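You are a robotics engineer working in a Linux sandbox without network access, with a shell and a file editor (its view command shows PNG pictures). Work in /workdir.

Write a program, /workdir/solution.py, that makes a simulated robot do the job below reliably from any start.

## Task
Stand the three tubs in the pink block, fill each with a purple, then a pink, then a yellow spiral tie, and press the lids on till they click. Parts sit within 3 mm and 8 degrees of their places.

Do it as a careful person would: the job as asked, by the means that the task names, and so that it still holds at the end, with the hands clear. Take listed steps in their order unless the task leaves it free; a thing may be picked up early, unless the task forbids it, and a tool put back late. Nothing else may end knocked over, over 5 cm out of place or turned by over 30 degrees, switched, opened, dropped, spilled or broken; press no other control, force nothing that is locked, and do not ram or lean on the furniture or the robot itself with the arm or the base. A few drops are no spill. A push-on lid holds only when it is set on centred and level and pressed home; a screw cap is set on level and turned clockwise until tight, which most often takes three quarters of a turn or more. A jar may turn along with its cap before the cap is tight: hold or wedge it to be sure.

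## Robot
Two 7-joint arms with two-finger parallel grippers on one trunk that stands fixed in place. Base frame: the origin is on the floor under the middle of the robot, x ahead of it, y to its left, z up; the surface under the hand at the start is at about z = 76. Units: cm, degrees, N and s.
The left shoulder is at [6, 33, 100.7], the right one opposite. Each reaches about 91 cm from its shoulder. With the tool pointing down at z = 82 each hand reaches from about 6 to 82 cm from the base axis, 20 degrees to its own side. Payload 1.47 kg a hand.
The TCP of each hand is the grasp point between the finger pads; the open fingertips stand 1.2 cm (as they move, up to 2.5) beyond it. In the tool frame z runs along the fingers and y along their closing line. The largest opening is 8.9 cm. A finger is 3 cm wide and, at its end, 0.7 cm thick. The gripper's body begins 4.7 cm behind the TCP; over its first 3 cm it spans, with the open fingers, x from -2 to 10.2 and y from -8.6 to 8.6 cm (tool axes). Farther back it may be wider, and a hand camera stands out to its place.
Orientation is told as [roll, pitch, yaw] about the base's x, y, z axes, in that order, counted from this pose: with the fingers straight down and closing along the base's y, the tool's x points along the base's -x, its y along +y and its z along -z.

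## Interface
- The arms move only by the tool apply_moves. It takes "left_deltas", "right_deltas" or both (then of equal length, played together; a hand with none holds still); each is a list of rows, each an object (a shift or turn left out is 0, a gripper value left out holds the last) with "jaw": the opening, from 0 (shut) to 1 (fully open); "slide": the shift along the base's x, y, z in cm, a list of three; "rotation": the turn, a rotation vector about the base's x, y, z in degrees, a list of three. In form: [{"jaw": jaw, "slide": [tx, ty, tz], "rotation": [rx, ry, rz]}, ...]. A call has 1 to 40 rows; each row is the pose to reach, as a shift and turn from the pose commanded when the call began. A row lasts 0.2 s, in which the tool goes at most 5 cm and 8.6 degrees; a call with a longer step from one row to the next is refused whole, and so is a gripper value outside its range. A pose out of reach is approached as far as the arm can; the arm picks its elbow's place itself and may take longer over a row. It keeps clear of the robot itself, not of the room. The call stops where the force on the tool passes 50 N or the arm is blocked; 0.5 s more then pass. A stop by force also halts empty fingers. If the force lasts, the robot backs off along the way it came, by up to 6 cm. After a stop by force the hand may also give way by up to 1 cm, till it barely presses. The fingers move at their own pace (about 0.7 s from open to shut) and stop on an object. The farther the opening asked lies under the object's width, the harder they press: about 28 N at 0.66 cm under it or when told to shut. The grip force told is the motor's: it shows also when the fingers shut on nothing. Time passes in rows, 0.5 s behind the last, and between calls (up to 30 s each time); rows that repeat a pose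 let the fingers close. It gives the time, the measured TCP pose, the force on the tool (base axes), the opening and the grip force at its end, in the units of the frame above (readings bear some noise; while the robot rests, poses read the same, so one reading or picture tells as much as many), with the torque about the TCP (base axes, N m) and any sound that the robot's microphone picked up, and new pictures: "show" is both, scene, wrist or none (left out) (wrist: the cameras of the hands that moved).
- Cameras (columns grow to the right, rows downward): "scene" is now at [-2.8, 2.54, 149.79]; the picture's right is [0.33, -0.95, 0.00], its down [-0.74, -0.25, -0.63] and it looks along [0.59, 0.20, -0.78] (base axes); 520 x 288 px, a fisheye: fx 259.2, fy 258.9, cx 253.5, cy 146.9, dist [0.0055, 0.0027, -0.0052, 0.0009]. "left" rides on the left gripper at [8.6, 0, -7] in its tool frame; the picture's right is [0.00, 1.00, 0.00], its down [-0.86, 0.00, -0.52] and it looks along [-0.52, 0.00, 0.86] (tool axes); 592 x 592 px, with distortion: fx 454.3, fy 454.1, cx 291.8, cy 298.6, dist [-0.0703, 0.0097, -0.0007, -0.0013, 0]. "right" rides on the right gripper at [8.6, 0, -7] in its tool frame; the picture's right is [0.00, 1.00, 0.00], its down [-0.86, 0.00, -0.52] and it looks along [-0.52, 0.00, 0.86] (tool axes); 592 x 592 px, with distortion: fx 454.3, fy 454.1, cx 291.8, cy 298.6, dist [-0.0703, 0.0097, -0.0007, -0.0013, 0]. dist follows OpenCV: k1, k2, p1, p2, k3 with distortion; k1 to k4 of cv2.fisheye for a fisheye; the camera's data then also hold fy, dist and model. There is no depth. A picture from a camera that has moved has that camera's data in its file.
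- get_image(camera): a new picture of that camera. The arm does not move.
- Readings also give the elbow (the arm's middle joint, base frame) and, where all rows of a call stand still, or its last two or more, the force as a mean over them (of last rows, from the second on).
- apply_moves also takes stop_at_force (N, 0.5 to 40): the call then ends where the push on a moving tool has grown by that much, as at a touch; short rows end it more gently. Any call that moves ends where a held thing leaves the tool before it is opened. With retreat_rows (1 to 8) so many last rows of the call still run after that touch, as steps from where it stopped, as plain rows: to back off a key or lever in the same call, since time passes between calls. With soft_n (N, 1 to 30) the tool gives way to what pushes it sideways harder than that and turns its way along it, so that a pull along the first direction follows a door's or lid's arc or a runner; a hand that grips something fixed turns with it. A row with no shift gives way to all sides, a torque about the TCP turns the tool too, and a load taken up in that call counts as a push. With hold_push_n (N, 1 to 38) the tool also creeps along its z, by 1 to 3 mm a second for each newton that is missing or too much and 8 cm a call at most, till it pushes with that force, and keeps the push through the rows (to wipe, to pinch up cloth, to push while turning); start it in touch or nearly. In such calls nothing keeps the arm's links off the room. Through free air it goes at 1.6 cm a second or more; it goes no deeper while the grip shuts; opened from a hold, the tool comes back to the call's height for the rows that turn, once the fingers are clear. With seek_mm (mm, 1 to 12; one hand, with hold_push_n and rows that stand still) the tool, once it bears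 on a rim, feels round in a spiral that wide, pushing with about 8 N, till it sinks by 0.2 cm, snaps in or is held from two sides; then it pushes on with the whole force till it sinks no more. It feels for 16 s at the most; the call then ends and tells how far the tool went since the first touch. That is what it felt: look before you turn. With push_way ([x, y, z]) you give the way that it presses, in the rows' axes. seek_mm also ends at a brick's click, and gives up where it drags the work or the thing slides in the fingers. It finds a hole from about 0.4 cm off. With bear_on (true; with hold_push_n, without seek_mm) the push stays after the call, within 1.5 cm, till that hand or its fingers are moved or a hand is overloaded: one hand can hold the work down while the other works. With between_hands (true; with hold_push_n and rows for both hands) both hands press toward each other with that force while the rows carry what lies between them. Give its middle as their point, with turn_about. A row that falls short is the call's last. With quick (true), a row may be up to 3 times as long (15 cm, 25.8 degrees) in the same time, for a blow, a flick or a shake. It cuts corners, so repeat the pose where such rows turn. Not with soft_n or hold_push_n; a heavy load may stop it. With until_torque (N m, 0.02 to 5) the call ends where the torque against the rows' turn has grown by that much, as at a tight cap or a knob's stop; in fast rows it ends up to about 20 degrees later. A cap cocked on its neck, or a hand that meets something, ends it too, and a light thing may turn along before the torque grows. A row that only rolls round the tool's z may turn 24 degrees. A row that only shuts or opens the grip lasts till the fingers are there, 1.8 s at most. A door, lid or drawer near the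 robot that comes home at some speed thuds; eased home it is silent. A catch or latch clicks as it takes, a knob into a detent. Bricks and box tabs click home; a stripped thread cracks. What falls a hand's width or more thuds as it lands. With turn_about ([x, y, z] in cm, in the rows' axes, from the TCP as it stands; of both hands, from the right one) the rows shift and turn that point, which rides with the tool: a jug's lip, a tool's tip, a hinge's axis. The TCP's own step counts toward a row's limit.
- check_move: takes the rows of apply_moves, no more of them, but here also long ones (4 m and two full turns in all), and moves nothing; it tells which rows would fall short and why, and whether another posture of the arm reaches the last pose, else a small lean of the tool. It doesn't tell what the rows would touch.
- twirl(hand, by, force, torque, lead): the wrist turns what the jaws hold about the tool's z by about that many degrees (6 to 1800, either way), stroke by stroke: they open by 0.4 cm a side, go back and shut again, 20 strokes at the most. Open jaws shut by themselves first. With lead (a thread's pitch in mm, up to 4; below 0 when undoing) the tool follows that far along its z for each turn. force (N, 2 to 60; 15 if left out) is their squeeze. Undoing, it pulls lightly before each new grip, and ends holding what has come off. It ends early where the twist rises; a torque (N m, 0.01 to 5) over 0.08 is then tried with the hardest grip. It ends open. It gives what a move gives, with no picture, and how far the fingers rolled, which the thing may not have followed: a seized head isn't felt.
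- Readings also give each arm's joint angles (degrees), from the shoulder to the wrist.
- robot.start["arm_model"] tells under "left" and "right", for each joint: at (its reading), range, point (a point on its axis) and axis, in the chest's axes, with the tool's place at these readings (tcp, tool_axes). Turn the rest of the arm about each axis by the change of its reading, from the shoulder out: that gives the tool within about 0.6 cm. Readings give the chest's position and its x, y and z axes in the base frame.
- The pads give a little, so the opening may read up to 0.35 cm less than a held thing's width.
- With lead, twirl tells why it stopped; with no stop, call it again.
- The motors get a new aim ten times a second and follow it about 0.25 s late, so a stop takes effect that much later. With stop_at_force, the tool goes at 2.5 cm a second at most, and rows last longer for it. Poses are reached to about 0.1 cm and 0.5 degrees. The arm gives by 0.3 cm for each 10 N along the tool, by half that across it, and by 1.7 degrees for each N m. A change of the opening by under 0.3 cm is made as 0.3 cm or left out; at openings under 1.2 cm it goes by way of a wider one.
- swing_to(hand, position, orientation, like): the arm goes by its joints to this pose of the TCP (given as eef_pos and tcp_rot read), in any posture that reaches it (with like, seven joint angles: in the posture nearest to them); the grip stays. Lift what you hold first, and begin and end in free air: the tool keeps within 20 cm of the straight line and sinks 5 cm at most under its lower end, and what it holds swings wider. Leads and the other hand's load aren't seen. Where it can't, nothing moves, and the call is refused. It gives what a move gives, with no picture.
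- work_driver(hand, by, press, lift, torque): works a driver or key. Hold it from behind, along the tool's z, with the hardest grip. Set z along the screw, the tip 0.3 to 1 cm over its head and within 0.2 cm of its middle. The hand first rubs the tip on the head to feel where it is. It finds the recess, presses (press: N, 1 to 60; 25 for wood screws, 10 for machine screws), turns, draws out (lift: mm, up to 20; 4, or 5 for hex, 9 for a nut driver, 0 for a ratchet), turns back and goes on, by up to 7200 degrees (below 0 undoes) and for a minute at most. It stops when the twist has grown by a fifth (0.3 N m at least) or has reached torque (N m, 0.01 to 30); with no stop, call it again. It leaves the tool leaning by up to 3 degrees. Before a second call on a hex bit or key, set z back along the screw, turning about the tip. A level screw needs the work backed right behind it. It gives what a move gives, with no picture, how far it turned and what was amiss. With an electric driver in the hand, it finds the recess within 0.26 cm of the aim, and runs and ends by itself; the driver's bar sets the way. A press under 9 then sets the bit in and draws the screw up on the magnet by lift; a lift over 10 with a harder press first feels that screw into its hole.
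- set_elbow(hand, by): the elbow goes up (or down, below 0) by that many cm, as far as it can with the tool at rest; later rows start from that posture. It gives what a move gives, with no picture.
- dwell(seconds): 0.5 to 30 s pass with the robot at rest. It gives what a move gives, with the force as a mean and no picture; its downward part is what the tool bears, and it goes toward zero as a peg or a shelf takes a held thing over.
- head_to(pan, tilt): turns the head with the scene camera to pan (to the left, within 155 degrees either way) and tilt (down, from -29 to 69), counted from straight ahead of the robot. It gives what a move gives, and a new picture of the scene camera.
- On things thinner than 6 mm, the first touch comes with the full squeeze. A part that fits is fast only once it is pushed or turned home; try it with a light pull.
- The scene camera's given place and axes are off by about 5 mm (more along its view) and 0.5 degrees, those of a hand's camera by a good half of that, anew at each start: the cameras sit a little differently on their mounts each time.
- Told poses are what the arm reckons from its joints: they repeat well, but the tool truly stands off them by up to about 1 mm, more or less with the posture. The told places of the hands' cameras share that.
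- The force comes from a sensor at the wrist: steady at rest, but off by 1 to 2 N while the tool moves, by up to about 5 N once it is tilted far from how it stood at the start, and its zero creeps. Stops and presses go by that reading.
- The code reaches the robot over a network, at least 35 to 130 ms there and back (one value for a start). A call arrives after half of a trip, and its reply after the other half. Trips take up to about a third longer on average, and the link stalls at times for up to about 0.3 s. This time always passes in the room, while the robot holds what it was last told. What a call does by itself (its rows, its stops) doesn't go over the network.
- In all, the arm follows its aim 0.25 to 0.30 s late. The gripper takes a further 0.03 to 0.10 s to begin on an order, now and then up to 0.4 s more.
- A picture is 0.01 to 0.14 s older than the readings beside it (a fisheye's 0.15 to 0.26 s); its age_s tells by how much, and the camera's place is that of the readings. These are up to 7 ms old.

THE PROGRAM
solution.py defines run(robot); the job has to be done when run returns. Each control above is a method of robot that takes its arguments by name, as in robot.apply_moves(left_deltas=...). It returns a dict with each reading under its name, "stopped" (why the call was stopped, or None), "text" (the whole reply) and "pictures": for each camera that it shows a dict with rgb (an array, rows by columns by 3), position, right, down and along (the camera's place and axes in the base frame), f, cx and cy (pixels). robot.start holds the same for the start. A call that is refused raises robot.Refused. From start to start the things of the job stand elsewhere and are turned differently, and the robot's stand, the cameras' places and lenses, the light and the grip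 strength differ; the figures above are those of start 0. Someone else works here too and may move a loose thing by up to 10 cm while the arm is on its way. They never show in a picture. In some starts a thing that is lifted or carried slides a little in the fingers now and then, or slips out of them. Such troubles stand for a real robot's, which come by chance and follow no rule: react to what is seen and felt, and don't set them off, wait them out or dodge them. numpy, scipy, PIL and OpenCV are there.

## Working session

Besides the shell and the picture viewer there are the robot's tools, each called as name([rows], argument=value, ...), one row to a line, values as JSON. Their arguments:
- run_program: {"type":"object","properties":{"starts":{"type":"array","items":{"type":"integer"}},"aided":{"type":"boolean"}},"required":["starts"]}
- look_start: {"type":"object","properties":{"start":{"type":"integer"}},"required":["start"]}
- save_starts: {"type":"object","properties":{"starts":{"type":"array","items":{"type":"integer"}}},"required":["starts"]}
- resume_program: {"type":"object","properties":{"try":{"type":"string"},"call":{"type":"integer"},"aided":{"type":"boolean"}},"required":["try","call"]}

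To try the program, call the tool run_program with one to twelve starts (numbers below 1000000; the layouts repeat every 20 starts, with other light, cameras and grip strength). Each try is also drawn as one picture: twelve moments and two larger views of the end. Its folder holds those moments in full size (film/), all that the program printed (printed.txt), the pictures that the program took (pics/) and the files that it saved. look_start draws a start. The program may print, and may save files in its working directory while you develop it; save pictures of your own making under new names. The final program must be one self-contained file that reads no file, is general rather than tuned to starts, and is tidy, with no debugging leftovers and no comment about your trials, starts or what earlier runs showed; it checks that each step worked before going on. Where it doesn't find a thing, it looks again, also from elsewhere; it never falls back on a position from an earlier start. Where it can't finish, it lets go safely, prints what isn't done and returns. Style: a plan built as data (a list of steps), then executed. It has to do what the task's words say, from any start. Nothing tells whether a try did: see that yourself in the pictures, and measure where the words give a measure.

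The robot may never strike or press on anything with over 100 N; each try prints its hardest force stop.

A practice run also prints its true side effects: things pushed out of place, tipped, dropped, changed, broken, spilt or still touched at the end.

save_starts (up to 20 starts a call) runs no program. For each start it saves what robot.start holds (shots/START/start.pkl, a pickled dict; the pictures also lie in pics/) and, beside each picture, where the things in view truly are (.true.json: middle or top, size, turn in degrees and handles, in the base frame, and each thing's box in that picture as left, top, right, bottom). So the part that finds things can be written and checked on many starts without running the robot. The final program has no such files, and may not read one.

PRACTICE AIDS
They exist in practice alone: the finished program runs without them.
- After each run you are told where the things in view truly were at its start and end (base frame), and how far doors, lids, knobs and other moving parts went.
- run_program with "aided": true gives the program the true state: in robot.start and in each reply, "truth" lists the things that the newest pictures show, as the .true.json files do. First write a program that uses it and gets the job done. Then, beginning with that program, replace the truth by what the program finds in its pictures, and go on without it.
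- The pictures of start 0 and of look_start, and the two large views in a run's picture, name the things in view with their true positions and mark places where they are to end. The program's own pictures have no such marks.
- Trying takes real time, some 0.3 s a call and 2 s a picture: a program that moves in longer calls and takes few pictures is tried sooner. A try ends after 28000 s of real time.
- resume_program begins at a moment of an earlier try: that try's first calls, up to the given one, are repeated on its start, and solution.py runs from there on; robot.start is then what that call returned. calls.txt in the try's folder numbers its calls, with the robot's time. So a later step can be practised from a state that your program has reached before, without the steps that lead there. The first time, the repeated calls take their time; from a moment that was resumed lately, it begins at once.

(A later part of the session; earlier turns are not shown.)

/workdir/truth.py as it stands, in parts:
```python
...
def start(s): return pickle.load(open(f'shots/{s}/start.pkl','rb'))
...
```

View /tmp/l0.png

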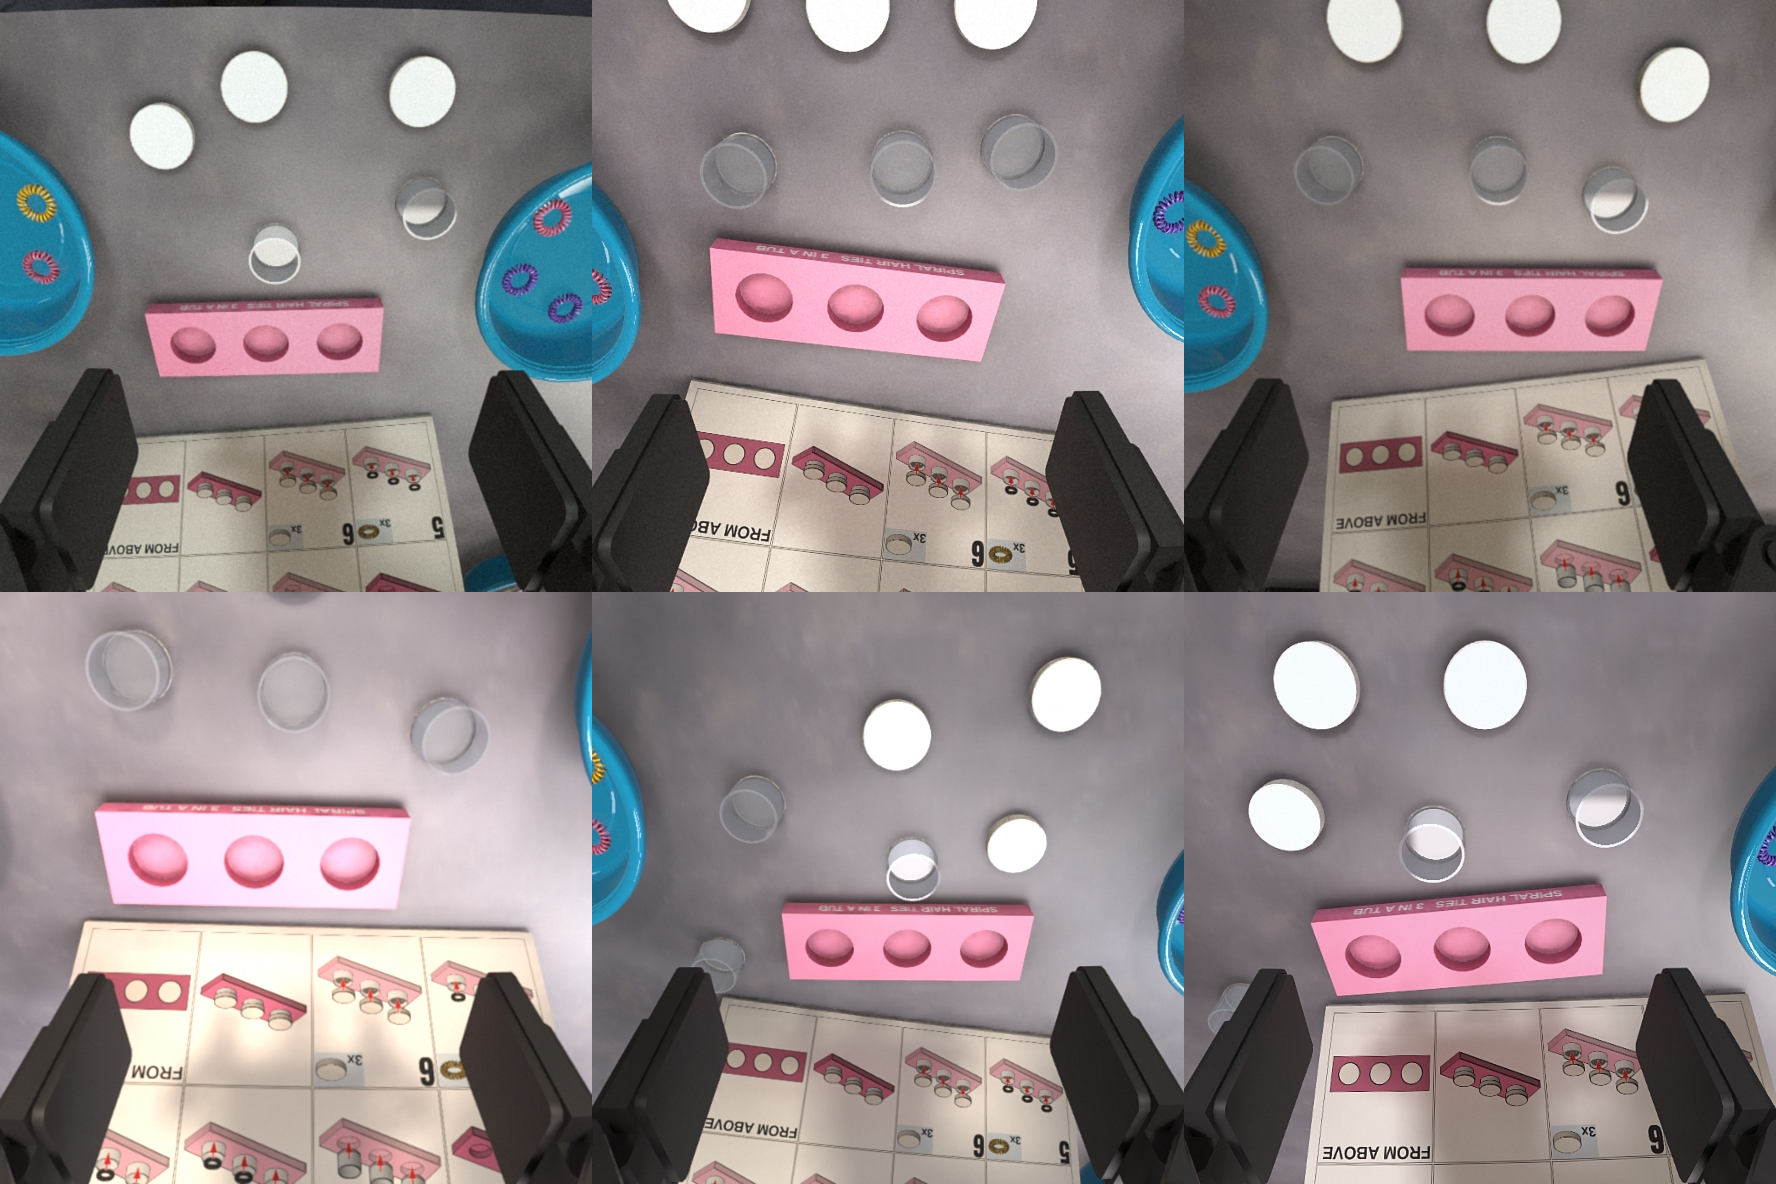

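View /tmp/r0.png

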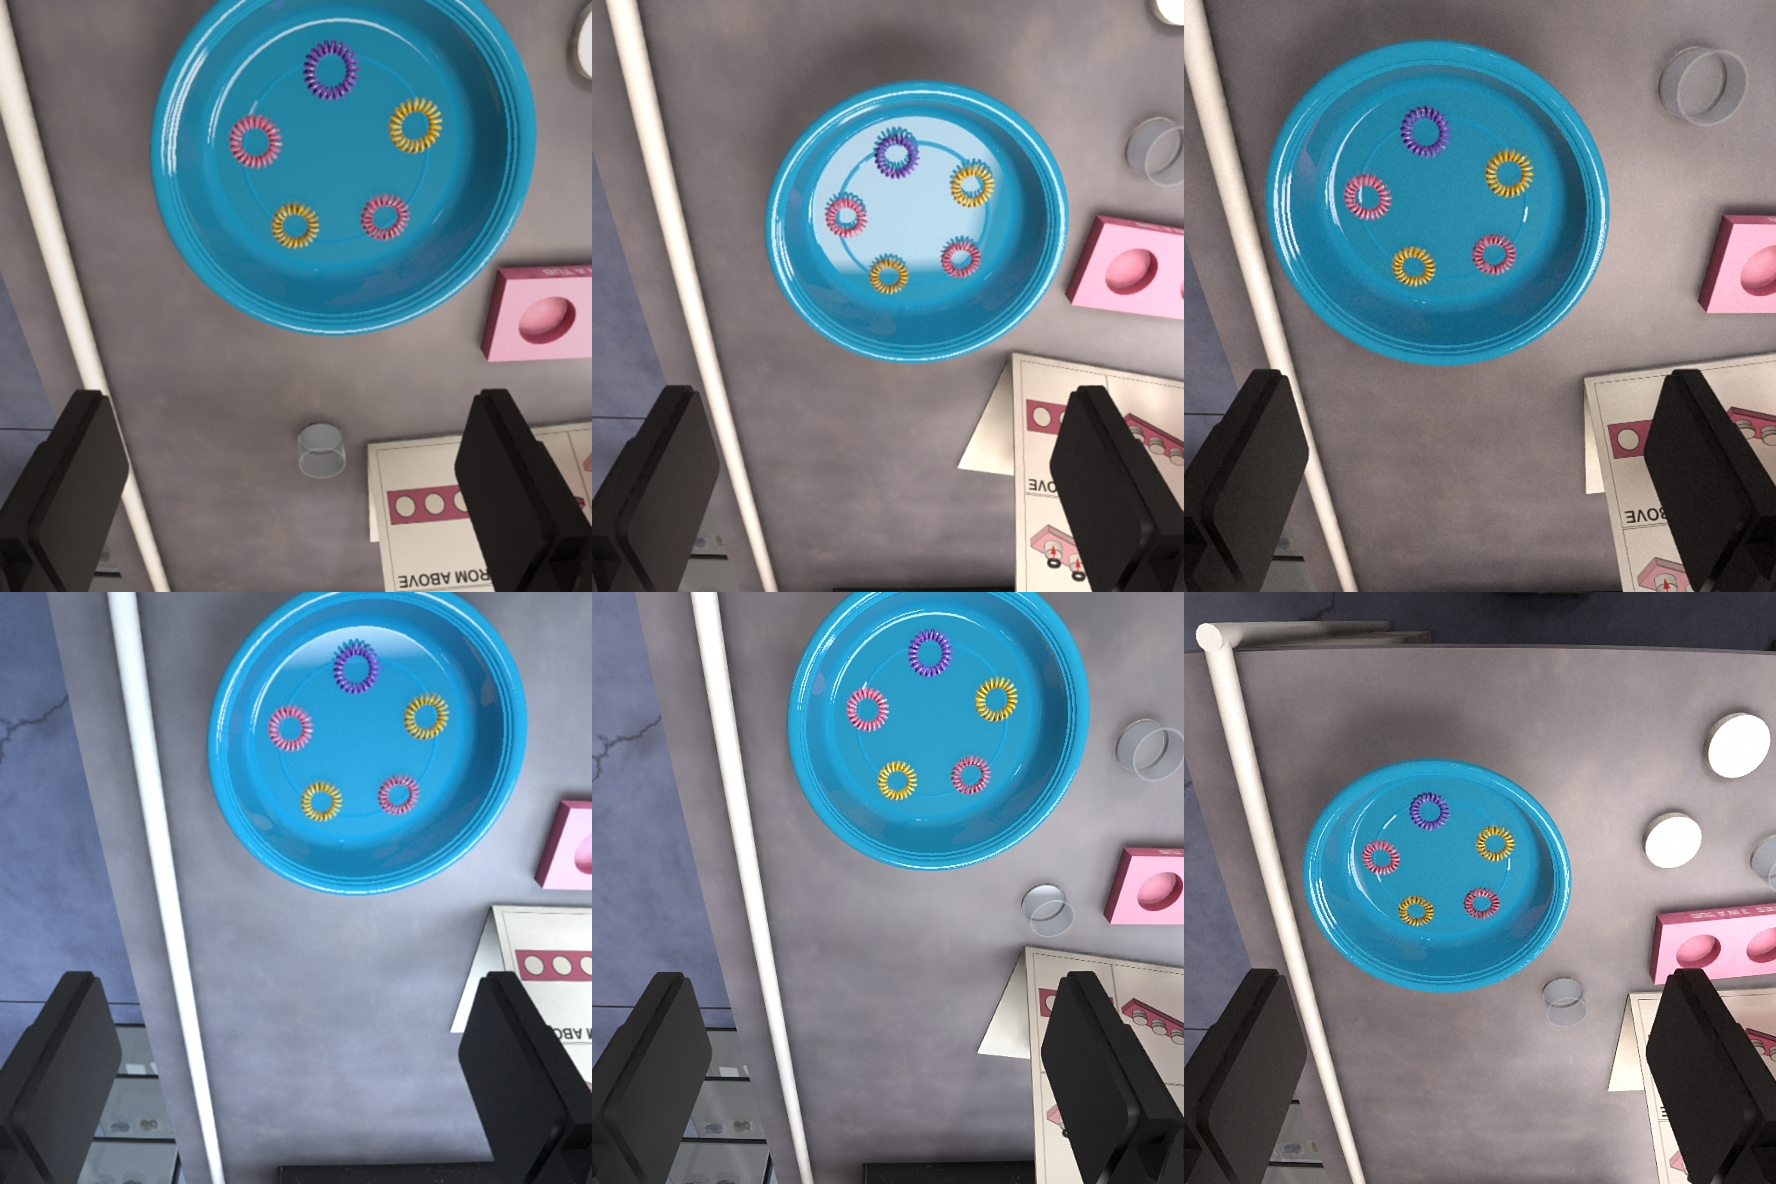

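look_start(start=1)

```text
time: 0.0
left_eef_pos: [35.17, 17.29, 109.49]
left_tcp_rot: [0.1, 0.1, 0.3]
left_contact_force: [0.0, 0.0, 0.0]
left_moment: [0.0, 0.0, 0.0]
left_opening: 8.87
left_grip_force: 0.1
left_joint angles: [61.2, -31.5, -23.7, 122.0, -12.1, 87.5, -138.5]
left_elbow: [2.4, 43.78, 128.19]
right_eef_pos: [43.68, -15.31, 102.21]
right_tcp_rot: [0.0, 0.0, 0.1]
right_contact_force: [0.0, 0.0, 0.0]
right_moment: [0.0, 0.0, 0.0]
right_opening: 8.87
right_grip_force: 0.0
right_joint angles: [83.2, -20.1, -50.7, 120.0, -16.1, 73.7, -141.1]
right_elbow: [9.21, -40.39, 129.41]
chest position: [0.01, 0.02, 100.68]
chest axes: [[1.0, 0.0004, 0.0], [-0.0004, 1.0, 0.0], [0.0, 0.0, 1.0]]
head pan, tilt: [32.6, 47.5]
pictures: runs/002_start1/pics/000_scene.png, runs/002_start1/pics/000_right.png, runs/002_start1/pics/000_left.png
```

View /workdir/runs/002_start1/pics/000_left.png

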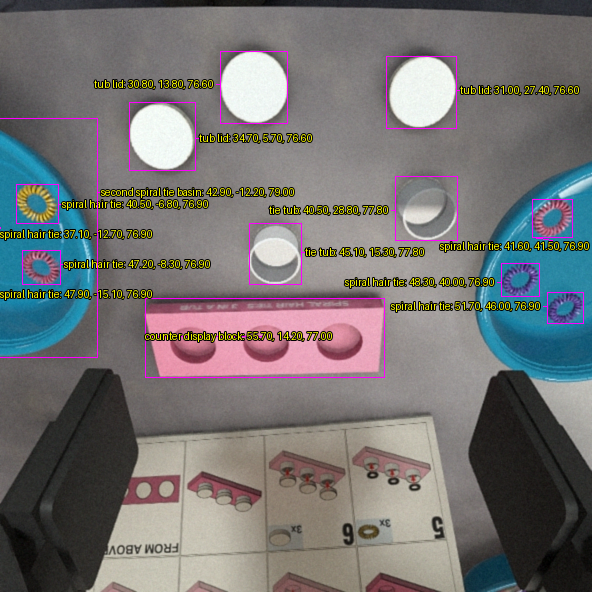

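```bash
cd /workdir; cat > base.py <<'E'
import numpy as np, cv2, pickle
from scipy.spatial.transform import Rotation as Rot
from PIL import Image
DOWN=np.diag([-1.,1.,-1.])
class Rig:
    def __init__(s,robot):
        s.robot=robot; s.last=robot.start; s.n=0
    def pos(s,h): return np.array(s.last[h+'_eef_pos'],float)
    def rot(s,h): return Rot.from_euler('xyz',s.last[h+'_tcp_rot'],degrees=True)
    def rows(s,h,p,r=None,jaw=None,step=4.5,turn=8,hold=0):
        d=np.array(p,float)-s.pos(h)
        rv=np.zeros(3) if r is None else (r*s.rot(h).inv()).as_rotvec(degrees=True)
        n=int(max(1,np.ceil(np.linalg.norm(d)/step),np.ceil(np.linalg.norm(rv)/turn)))
        rows=[]
        for i in list(range(1,n+1))+[n]*hold:
            row={'slide':(d*i/n).tolist(),'rotation':(rv*i/n).tolist()}
            if jaw is not None: row['jaw']=jaw
            rows.append(row)
        return rows
    def go(s,h,p,r=None,jaw=None,step=4.5,turn=8,hold=0,**kw):
        s.last=s.robot.apply_moves(**{h+'_deltas':s.rows(h,p,r,jaw,step,turn,hold)},**kw)
        L=s.last
        print(h,'->',np.round(p,2),'at',L[h+'_eef_pos'],L[h+'_tcp_rot'],'F',L[h+'_contact_force'],'open',L[h+'_opening'],L[h+'_grip_force'],L['stopped'],'t',L['time'])
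        return L
    def pic(s,c,name):
        r=s.robot.get_image(camera=c)
        pickle.dump(r,open(f'{name}.pkl','wb'))
        return r
def R(yaw=0,pitch=0,roll=0): return Rot.from_euler('xyz',[roll,pitch,yaw],degrees=True)
E
cat base.py > solution.py; cat >> solution.py <<'E'
def run(robot):
    g=Rig(robot)
    print(robot.start.get('truth'))
    g.go('left',[50,15,102],R(0,-20))
    r=g.pic('left','leaf'); print(r['text']); print(r.keys())
    g.go('left',[58,25,100],R(0,-20))
    r=g.pic('left','leaf2')
    g.go('left',[47,29.5,92],R(0,0))
    print(g.last['text'])
    r=g.pic('left','tub1')
    g.go('left',[47,29.5,84],R(0,0))
    r=g.pic('left','tub2')
    g.go('left',[59.4,19.1,84],R(0,0),jaw=0.5,hold=3)
    r=g.pic('left','block')
    r=g.pic('scene','blocks')
    g.go('left',[46,19.1,90],R(0,0),jaw=0.0,hold=3)
    r=g.pic('left','shut')
    g.go('right',[46,-4,98],R(90,-30))
    r=g.pic('right','side')
    g.go('left',[46,19.1,90],R(-90,0),jaw=0.5,hold=3)
    r=g.pic('right','front')
    g.go('left',[46,19.1,90],R(-90,0),jaw=1,hold=3)
    r=g.pic('right','front_open')
    g.go('left',[46,19.1,90],R(-90,0),jaw=0,hold=3)
    r=g.pic('right','front_shut')
    print(robot.check_move(left_deltas=[{'slide':[30,-30,-10]}]))
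E
```

```text
(no output)
```

run_program(starts=[0], aided=true)

```text
start 0: the program ran to its end; ended at 21 s after 22 calls; force stops 0; side effects: none; picture: runs/003_start0/film.png
truly, at the start (base frame, cm): counter display block middle [59.4, 19.1, 77.0], turned -92.0 degrees; tie tub middle [47.0, 29.5, 77.8], turned 99.0 degrees; spiral hair tie middle [50.4, 50.9, 76.9], turned 92.0 degrees; spiral hair tie middle [53.3, -6.6, 76.9], turned 116.0 degrees; tie tub middle [50.6, 18.9, 77.8], turned -98.0 degrees; spiral hair tie middle [44.4, -13.1, 76.9], turned 139.0 degrees; spiral hair tie middle [43.7, 52.1, 76.9], turned 149.0 degrees; spiral hair tie middle [55.4, -13.1, 76.9], turned 173.0 degrees; tie tub middle [48.9, 11.6, 77.8], turned -90.0 degrees; spiral hair tie middle [53.7, 56.8, 76.9], turned 172.0 degrees; spiral hair tie middle [49.9, -17.1, 76.9], turned -164.0 degrees; spiral hair tie middle [46.5, -6.6, 76.9], turned -147.0 degrees; tub lid middle [37.4, 38.6, 76.6], turned 0.0 degrees; tub lid middle [34.2, 20.7, 76.6], turned -170.0 degrees; tub lid middle [35.5, 7.9, 76.6], turned -168.0 degrees; second spiral tie basin middle [49.9, -11.3, 79.0], turned -81.0 degrees
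truly, at the end (base frame, cm): counter display block middle [59.4, 19.1, 77.0], turned -92.0 degrees; tie tub middle [47.0, 29.5, 77.8], turned 99.0 degrees; spiral hair tie middle [50.4, 50.9, 76.9], turned 92.0 degrees; spiral hair tie middle [53.3, -6.6, 76.9], turned 116.0 degrees; tie tub middle [50.6, 18.9, 77.8], turned -98.0 degrees; spiral hair tie middle [44.4, -13.1, 76.9], turned 139.0 degrees; spiral hair tie middle [43.7, 52.1, 76.9], turned 149.0 degrees; tie tub middle [48.9, 11.6, 77.8], turned -90.0 degrees; spiral hair tie middle [53.7, 56.8, 76.9], turned 172.0 degrees; spiral hair tie middle [49.9, -17.1, 76.9], turned -164.0 degrees; spiral hair tie middle [46.5, -6.6, 76.9], turned -147.0 degrees; tub lid middle [37.4, 38.6, 76.6], turned 0.0 degrees; tub lid middle [34.2, 20.7, 76.6], turned -170.0 degrees; tub lid middle [35.5, 7.9, 76.6], turned -168.0 degrees; second spiral tie basin middle [49.9, -11.3, 79.0], turned -81.0 degrees; leaflet middle [79.0, 13.0, 89.3], turned -100.0 degrees
 1: joint 2, 7 at its end (1 is at the shoulder); short by 42.4 cm and 0.0 degrees; no clear posture reaches the last pose from here)', 'left hand would fall short': 'row 1 (row 1: joint 2, 7 at its end (1 is at the shoulder); short by 42.4 cm and 0.0 degrees; no clear posture reaches the last pose from here)', 'truth': [{'name': 'counter display block', 'centre': [59.4, 19.1, 77.0], 'size': [24.4, 8.4, 2.0], 'yaw': -92.0, 'tilt': 0, 'foot_top_z': [76.0, 78.0]}, {'name': 'tie tub', 'centre': [47.0, 29.5, 77.8], 'size': [4.7, 4.6, 3.6], 'yaw': 99.0, 'tilt': 0, 'foot_top_z': [76.0, 79.6]}, {'name': 'spiral hair tie', 'centre': [50.4, 50.9, 76.9], 'size': [3.7, 3.6, 0.9], 'yaw': 92.0, 'tilt': 0, 'foot_top_z': [76.4, 77.3]}, {'name': 'spiral hair tie', 'centre':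 [53.3, -6.6, 76.9], 'size': [3.7, 3.6, 0.9], 'yaw': 116.0, 'tilt': 0, 'foot_top_z': [76.4, 77.3]}, {'name': 'tie tub', 'centre': [50.6, 18.9, 77.8], 'size': [4.7, 4.6, 3.6], 'yaw': -98.0, 'tilt': 0, 'foot_top_z': [76.0, 79.6]}, {'name': 'spiral hair tie', 'centre': [44.4, -13.1, 76.9], 'size': [3.7, 3.6, 0.9], 'yaw': 139.0, 'tilt': 0, 'foot_top_z': [76.4, 77.3]}, {'name': 'spiral hair tie', 'centre': [43.7, 52.1, 76.9], 'size': [3.7, 3.6, 0.9], 'yaw': 149.0, 'tilt': 0, 'foot_top_z': [76.4, 77.3]}, {'name': 'tie tub', 'centre': [48.9, 11.6, 77.8], 'size': [4.7, 4.6, 3.6], 'yaw': -90.0, 'tilt': 0, 'foot_top_z': [76.0, 79.6]}, {'name': 'spiral hair tie', 'centre': [53.7, 56.8, 76.9], 'size': [3.7, 3.6, 0.9], 'yaw': 172.0, 'tilt': 0, 'foot_top_z': [76.4, 77.3]}, {'name': 'spiral hair tie', 'centre': [49.9, -17.1, 76.9], 'size': [3.7, 3.6, 0.9], 'yaw': -164.0, 'tilt': 0, 'foot_top_z': [76.4, 77.3]}, {'name': 'spiral hair tie', 'centre': [46.5, -6.6, 76.9], 'size': [3.7, 3.6, 0.9], 'yaw': -147.0, 'tilt': 0, 'foot_top_z': [76.4, 77.3]}, {'name': 'tub lid', 'centre': [37.4, 38.6, 76.6], 'size': [5.5, 5.4, 1.2], 'yaw': 0.0, 'tilt': 0, 'foot_top_z': [76.0, 77.2]}, {'name': 'tub lid', 'centre': [34.2, 20.7, 76.6], 'size': [5.5, 5.4, 1.2], 'yaw': -170.0, 'tilt': 0, 'foot_top_z': [76.0, 77.2]}, {'name': 'tub lid', 'centre': [35.5, 7.9, 76.6], 'size': [5.5, 5.4, 1.2], 'yaw': -168.0, 'tilt': 0, 'foot_top_z': [76.0, 77.2]}, {'name': 'second spiral tie basin', 'centre': [49.9, -11.3, 79.0], 'size': [23.6, 23.6, 6.0], 'yaw': -81.0, 'tilt': 0, 'foot_top_z': [76.0, 82.0]}, {'name': 'leaflet', 'centre': [79.0, 13.0, 89.3], 'size': [42.0, 19.3, 26.5], 'yaw': -100.0, 'tilt': 0, 'foot_top_z': [76.0, 102.5]}], 'pictures': {}}
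```

```bash
cd /workdir; ls -R runs/003_start0; cut -c1-400 runs/003_start0/printed.txt | tail -n +2; cat runs/003_start0/calls.txt | cut -c1-200; cat > mont.py <<'E'
import sys,numpy as np
from PIL import Image
def mont(files,out,cols=3,scale=1.0):
    ims=[Image.open(f).convert('RGB') if isinstance(f,str) else Image.fromarray(f) for f in files]
    ims=[i.resize((int(i.width*scale),int(i.height*scale)),Image.LANCZOS) for i in ims]
    w=max(i.width for i in ims);h=max(i.height for i in ims)
    M=Image.new('RGB',(w*cols,h*((len(ims)+cols-1)//cols)))
    for k,i in enumerate(ims): M.paste(i,((k%cols)*w,(k//cols)*h))
    M.save(out)
if __name__=='__main__': mont(sys.argv[4:],sys.argv[1],int(sys.argv[2]),float(sys.argv[3]))
E
python3 mont.py /tmp/m.png 3 1 runs/003_start0/pics/*[1-9]*_left.png;python3 mont.py /tmp/m2.png 2 1 runs/003_start0/pics/*[1-9]*_right.png
```

```text
runs/003_start0:
block.pkl
blocks.pkl
calls.txt
film
film.png
front.pkl
front_open.pkl
front_shut.pkl
leaf.pkl
leaf2.pkl
pics
printed.txt
shut.pkl
side.pkl
solution.py
tub1.pkl
tub2.pkl

runs/003_start0/film:
00_0s.png
01_0s.png
02_6s.png
03_6s.png
04_9s.png
05_9s.png
06_15s.png
07_15s.png
08_21s.png
09_21s.png
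10_21s.png
11_21s.png

runs/003_start0/pics:
000_left.json
000_left.png
000_right.json
000_right.png
000_scene.json
000_scene.png
002_left.json
002_left.png
004_left.json
004_left.png
006_left.json
006_left.png
009_left.json
009_left.png
011_left.json
011_left.png
012_scene.json
012_scene.png
014_left.json
014_left.png
017_right.json
017_right.png
019_right.json
019_right.png
021_right.json
021_right.png
024_right.json
024_right.png
left -> [ 50  15 102] at [50.02, 15.0, 101.94] [0.1, -19.7, 0.0] F [0.0, 0.3, -0.1] open 8.88 0.1 None t 1.4
taken
dict_keys(['stopped', 'text', 'taken', 'truth', 'pictures'])
left -> [ 58  25 100] at [57.99, 24.96, 100.1] [0.0, -20.2, -0.2] F [0.0, -0.2, -0.2] open 8.88 0.1 None t 3.0
left -> [47.  29.5 92. ] at [46.94, 29.56, 91.96] [-0.3, -0.1, 0.1] F [0.1, 0.5, -0.3] open 8.88 0.0 None t 4.5
time: 4.5
left_eef_pos: [46.94, 29.56, 91.96]
left_tcp_rot: [-0.3, -0.1, 0.1]
left_contact_force: [0.1, 0.5, -0.3]
left_moment: [-0.06, 0.0, 0.01]
left_opening: 8.88
left_grip_force: 0.0
left_joint angles: [69.2, -17.2, -61.6, 133.3, -18.0, 56.2, -161.0]
left_elbow: [8.11, 40.5, 129.4]
right_eef_pos: [38.34, -8.18, 110.3]
right_tcp_rot: [0.0, 0.0, -0.1]
right_contact_force: [0.2, 0.1, -0.2]
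right_moment: [0.0, 0.01, 0.0]
right_opening: 8.88
right_grip_force: 0.0
right_joint angles: [43.4, -13.5, -5.0, 108.7, -1.2, 84.8, -141.4]
right_elbow: [5.1, -34.5, 130.39]
left joints allow a turn about the tool's z of: [40.0, -340.0]
chest position: [0.03, 0.01, 100.72]
chest axes: [[1.0, 0.0, -0.0002], [0.0, 1.0, 0.0], [0.0002, 0.0, 1.0]]
head pan, tilt: [19.0, 51.1]
left -> [47.  29.5 84. ] at [47.04, 29.43, 84.02] [0.4, -0.2, 0.0] F [0.0, 0.0, -0.1] open 8.88 0.1 None t 6.4
left -> [59.4 19.1 84. ] at [59.43, 19.1, 83.98] [-0.1, 0.1, 0.0] F [-0.1, 0.0, -0.2] open 4.47 0.1 None t 8.8
left -> [46.  19.1 90. ] at [45.97, 19.14, 89.99] [0.0, 0.1, 0.0] F [0.1, 0.0, 0.0] open 0.0 21.6 None t 11.0
right -> [46 -4 98] at [44.98, -4.53, 99.54] [2.9, -26.9, 77.8] F [0.1, 0.0, -0.7] open 8.88 0.0 None t 14.9
left -> [46.  19.1 90. ] at [46.05, 19.02, 89.99] [0.0, -0.1, -69.6] F [0.0, -0.2, -0.2] open 4.41 0.0 None t 18.0
left -> [46.  19.1 90. ] at [45.97, 19.11, 90.03] [0.0, -0.2, -69.7] F [-0.2, -0.2, 0.1] open 8.84 0.0 None t 19.5
left -> [46.  19.1 90. ] at [45.87, 19.01, 90.05] [0.0, 0.0, -69.6] F [-0.2, -0.1, 0.2] open 0.0 22.8 None t 21.0
{'stopped': None, 'text': 'left hand would fall short: row 1 (row 1: joint 2, 7 at its end (1 is at the shoulder); short by 42.4 cm and 0.0 degrees; no clear posture reaches the last pose from here)', 'left hand would fall short': 'row 1 (row 1: joint 2, 7 at its end (1 is at the shoulder); short by 42.4 cm and 0.0 degrees; no clear posture reaches the last pose from here)', 'truth': [{'name': 'co
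1 1.4 s apply_moves
2 1.5 s get_image
3 3.0 s apply_moves
4 3.1 s get_image
5 4.5 s apply_moves
6 4.6 s get_image
7 6.4 s apply_moves
8 6.5 s get_image
9 8.8 s apply_moves
10 8.9 s get_image
11 9.0 s get_image
12 11.0 s apply_moves
13 11.1 s get_image
14 14.9 s apply_moves
15 15.0 s get_image
16 18.0 s apply_moves
17 18.1 s get_image
18 19.5 s apply_moves
19 19.6 s get_image
20 21.0 s apply_moves
21 21.1 s get_image
22 21.2 s check_move
```

View /tmp/m.png

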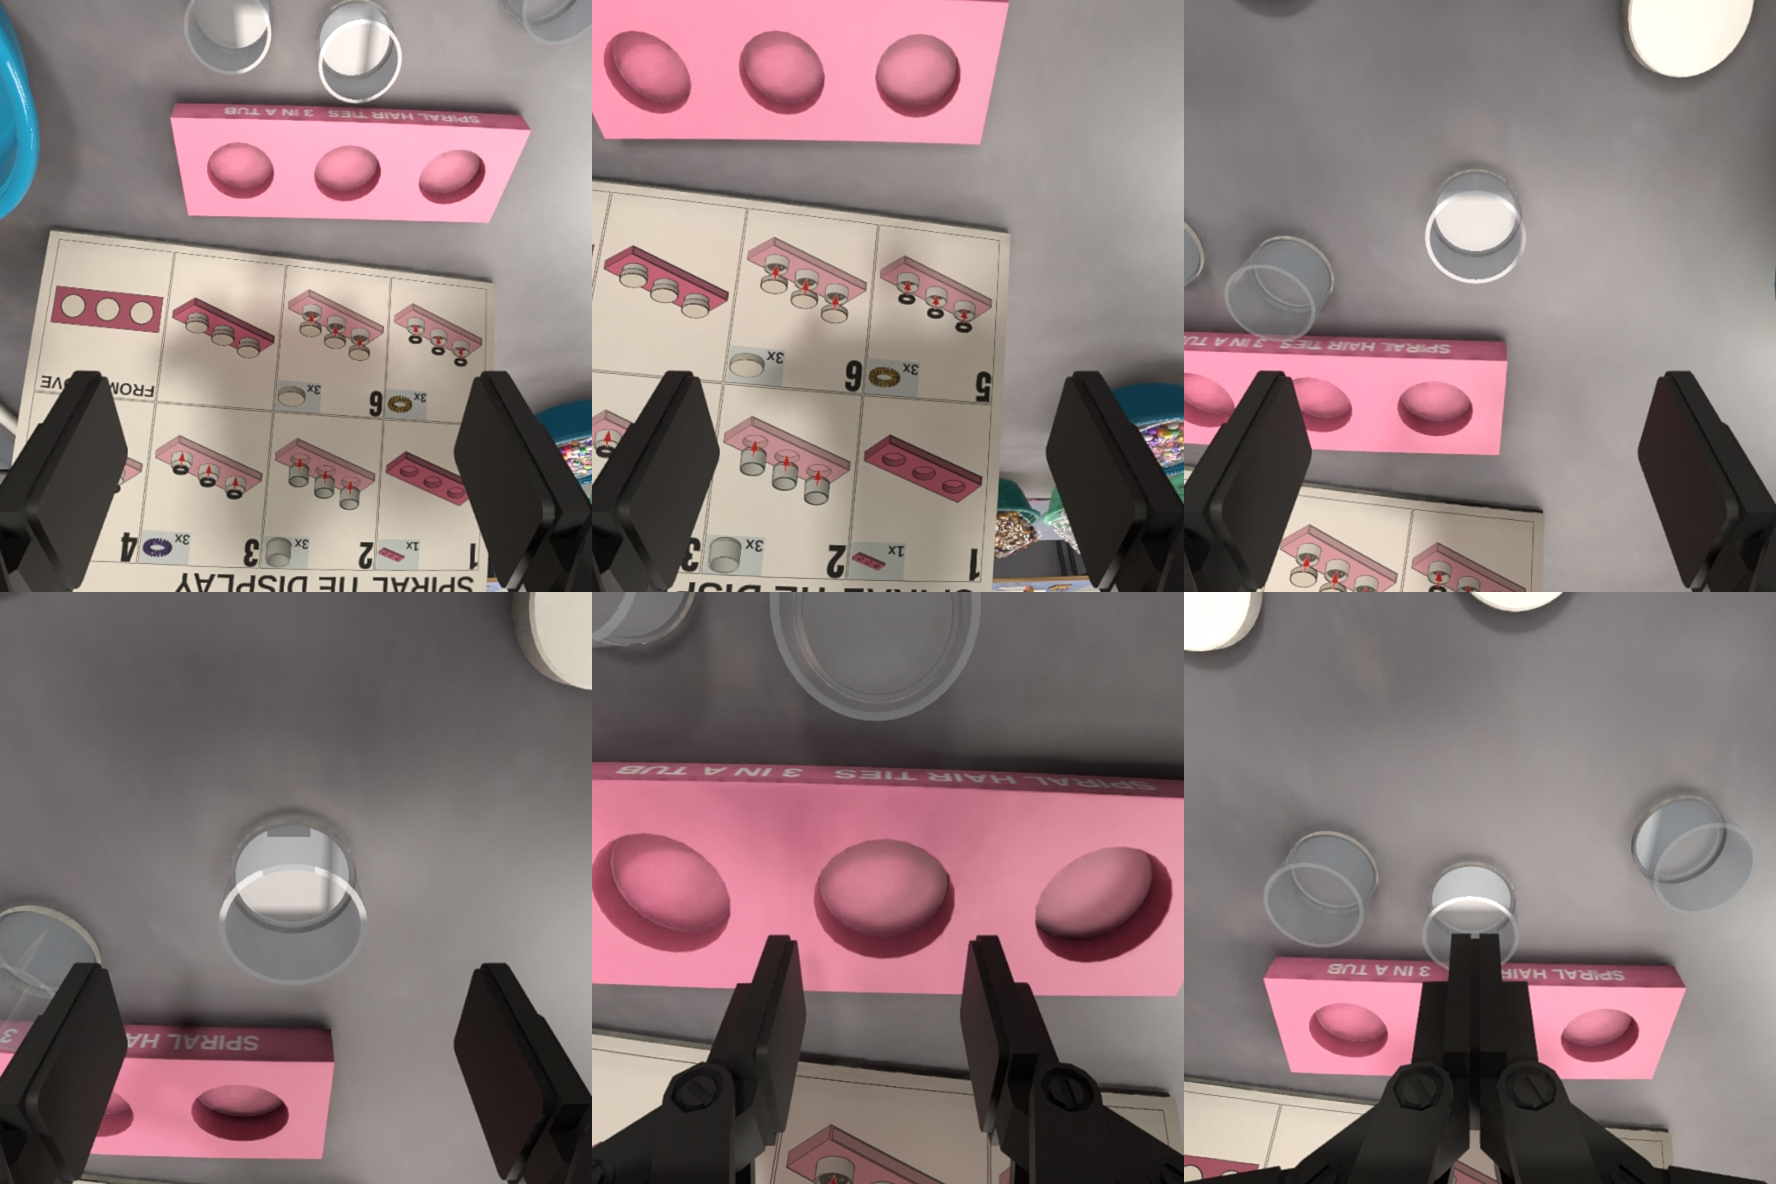

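View /tmp/m2.png

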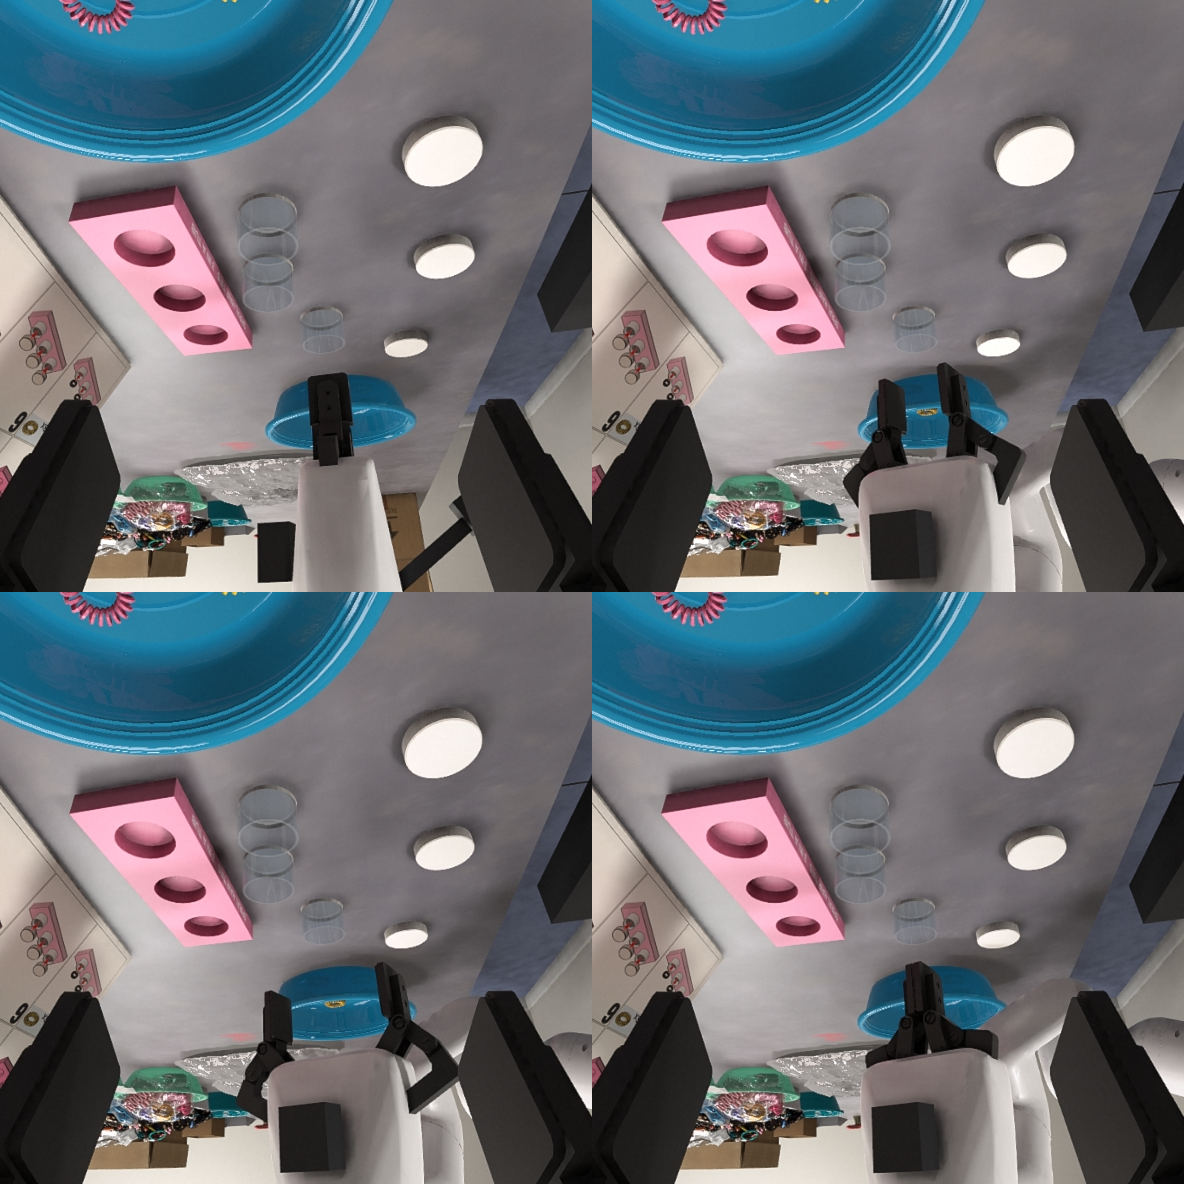

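View /workdir/runs/003_start0/film.png

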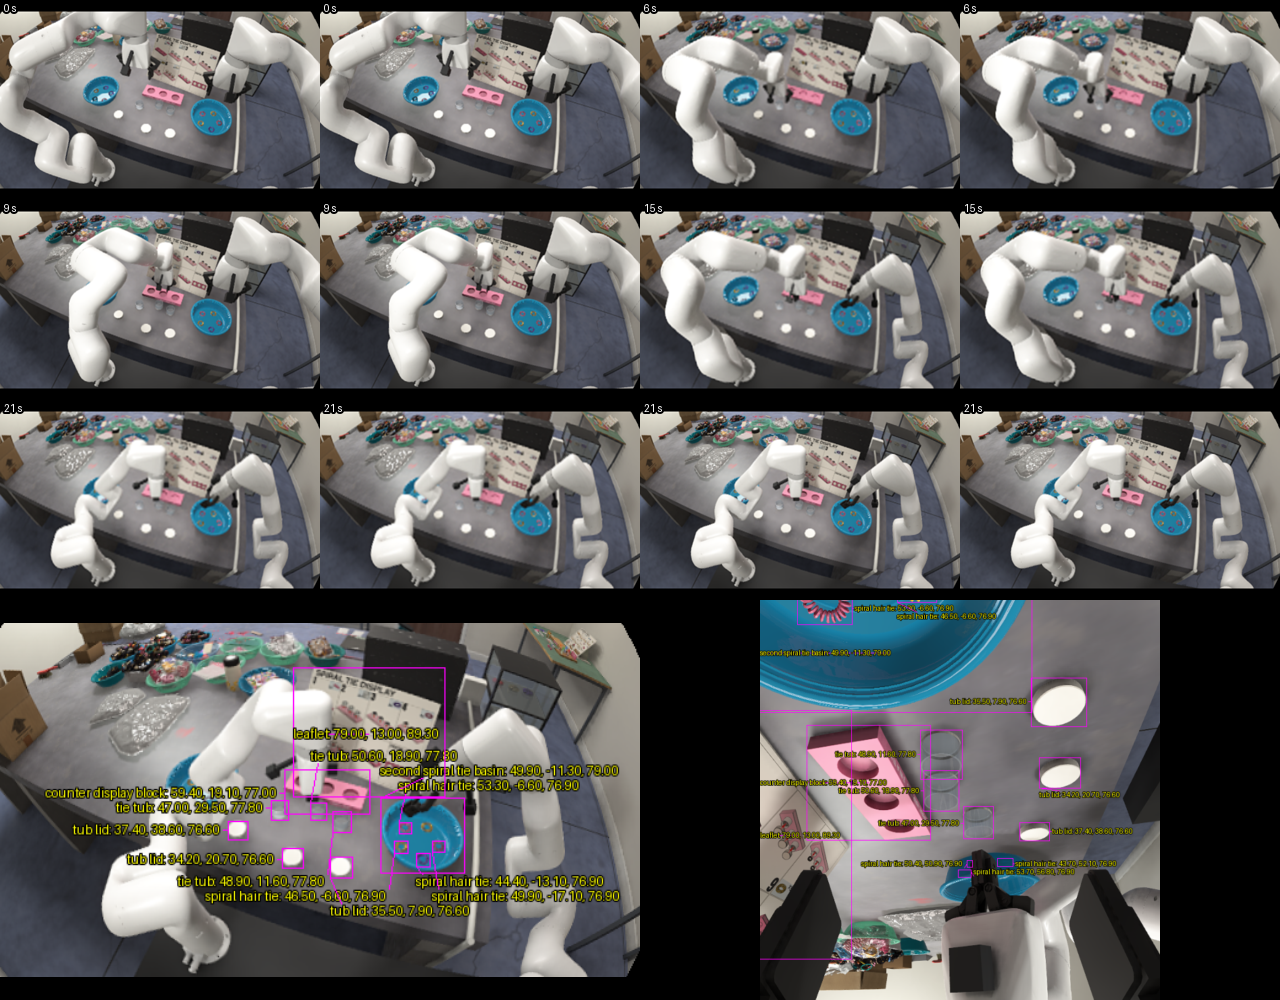

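```bash
cd /workdir; cat > vis.py <<'E'
import numpy as np, cv2, pickle
from PIL import Image
def project(p,X):
    X=np.asarray(X,float)-p['position']
    x=X@p['right'];y=X@p['down'];z=X@p['along']
    x=x/z;y=y/z
    k=p['dist']
    if p['model']=='fisheye':
        r=np.hypot(x,y);t=np.arctan(r);td=t*(1+k[0]*t**2+k[1]*t**4+k[2]*t**6+k[3]*t**8);s=td/np.maximum(r,1e-9);xd=x*s;yd=y*s
    else:
        r2=x*x+y*y;s=1+k[0]*r2+k[1]*r2**2+k[4]*r2**3
        xd=x*s+2*k[2]*x*y+k[3]*(r2+2*x*x);yd=y*s+k[2]*(r2+2*y*y)+2*k[3]*x*y
    return np.stack([p['f']*xd+p['cx'],p['fy']*yd+p['cy']],-1)
def rect(p,c,half,z,res):
    xs=np.arange(c[0]+half[0],c[0]-half[0],-res);ys=np.arange(c[1]+half[1],c[1]-half[1],-res)
    X,Y=np.meshgrid(xs,ys,indexing='ij')
    uv=project(p,np.stack([X,Y,X*0+z],-1)).astype(np.float32)
    return cv2.remap(p['rgb'],uv[...,0],uv[...,1],cv2.INTER_CUBIC)
def grid(im,res,step=1):
    im=im.copy();h,w=im.shape[:2]
    for i in np.arange(-50,50,step):
        for j in np.arange(-50,50,step):
            cv2.circle(im,(int(round(w/2+i/res)),int(round(h/2+j/res))),3 if i==0 and j==0 else 1,(0,255,0),-1)
    return im
def load(f,c=None):
    d=pickle.load(open(f,'rb'))['pictures']
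    return d[c] if c else list(d.values())[0]
E
python3 -c "
from vis import *
a=grid(rect(load('runs/003_start0/block.pkl'),(59.4,19.1),(6,14),78,0.02),0.02)
b=grid(rect(load('runs/003_start0/leaf.pkl'),(59.4,19.1),(6,14),78,0.02),0.02)
c=np.hstack([grid(rect(load('runs/003_start0/%s.pkl'%n),(47,29.5),(3.5,3.5),z,0.02),0.02)[:350,:350] for n in ['tub1','tub2'] for z in [79.6,76]])
Image.fromarray(np.vstack([a[:,:1400],b[:,:1400],c])).save('/tmp/m.png')
"
```

```text
(no output)
```

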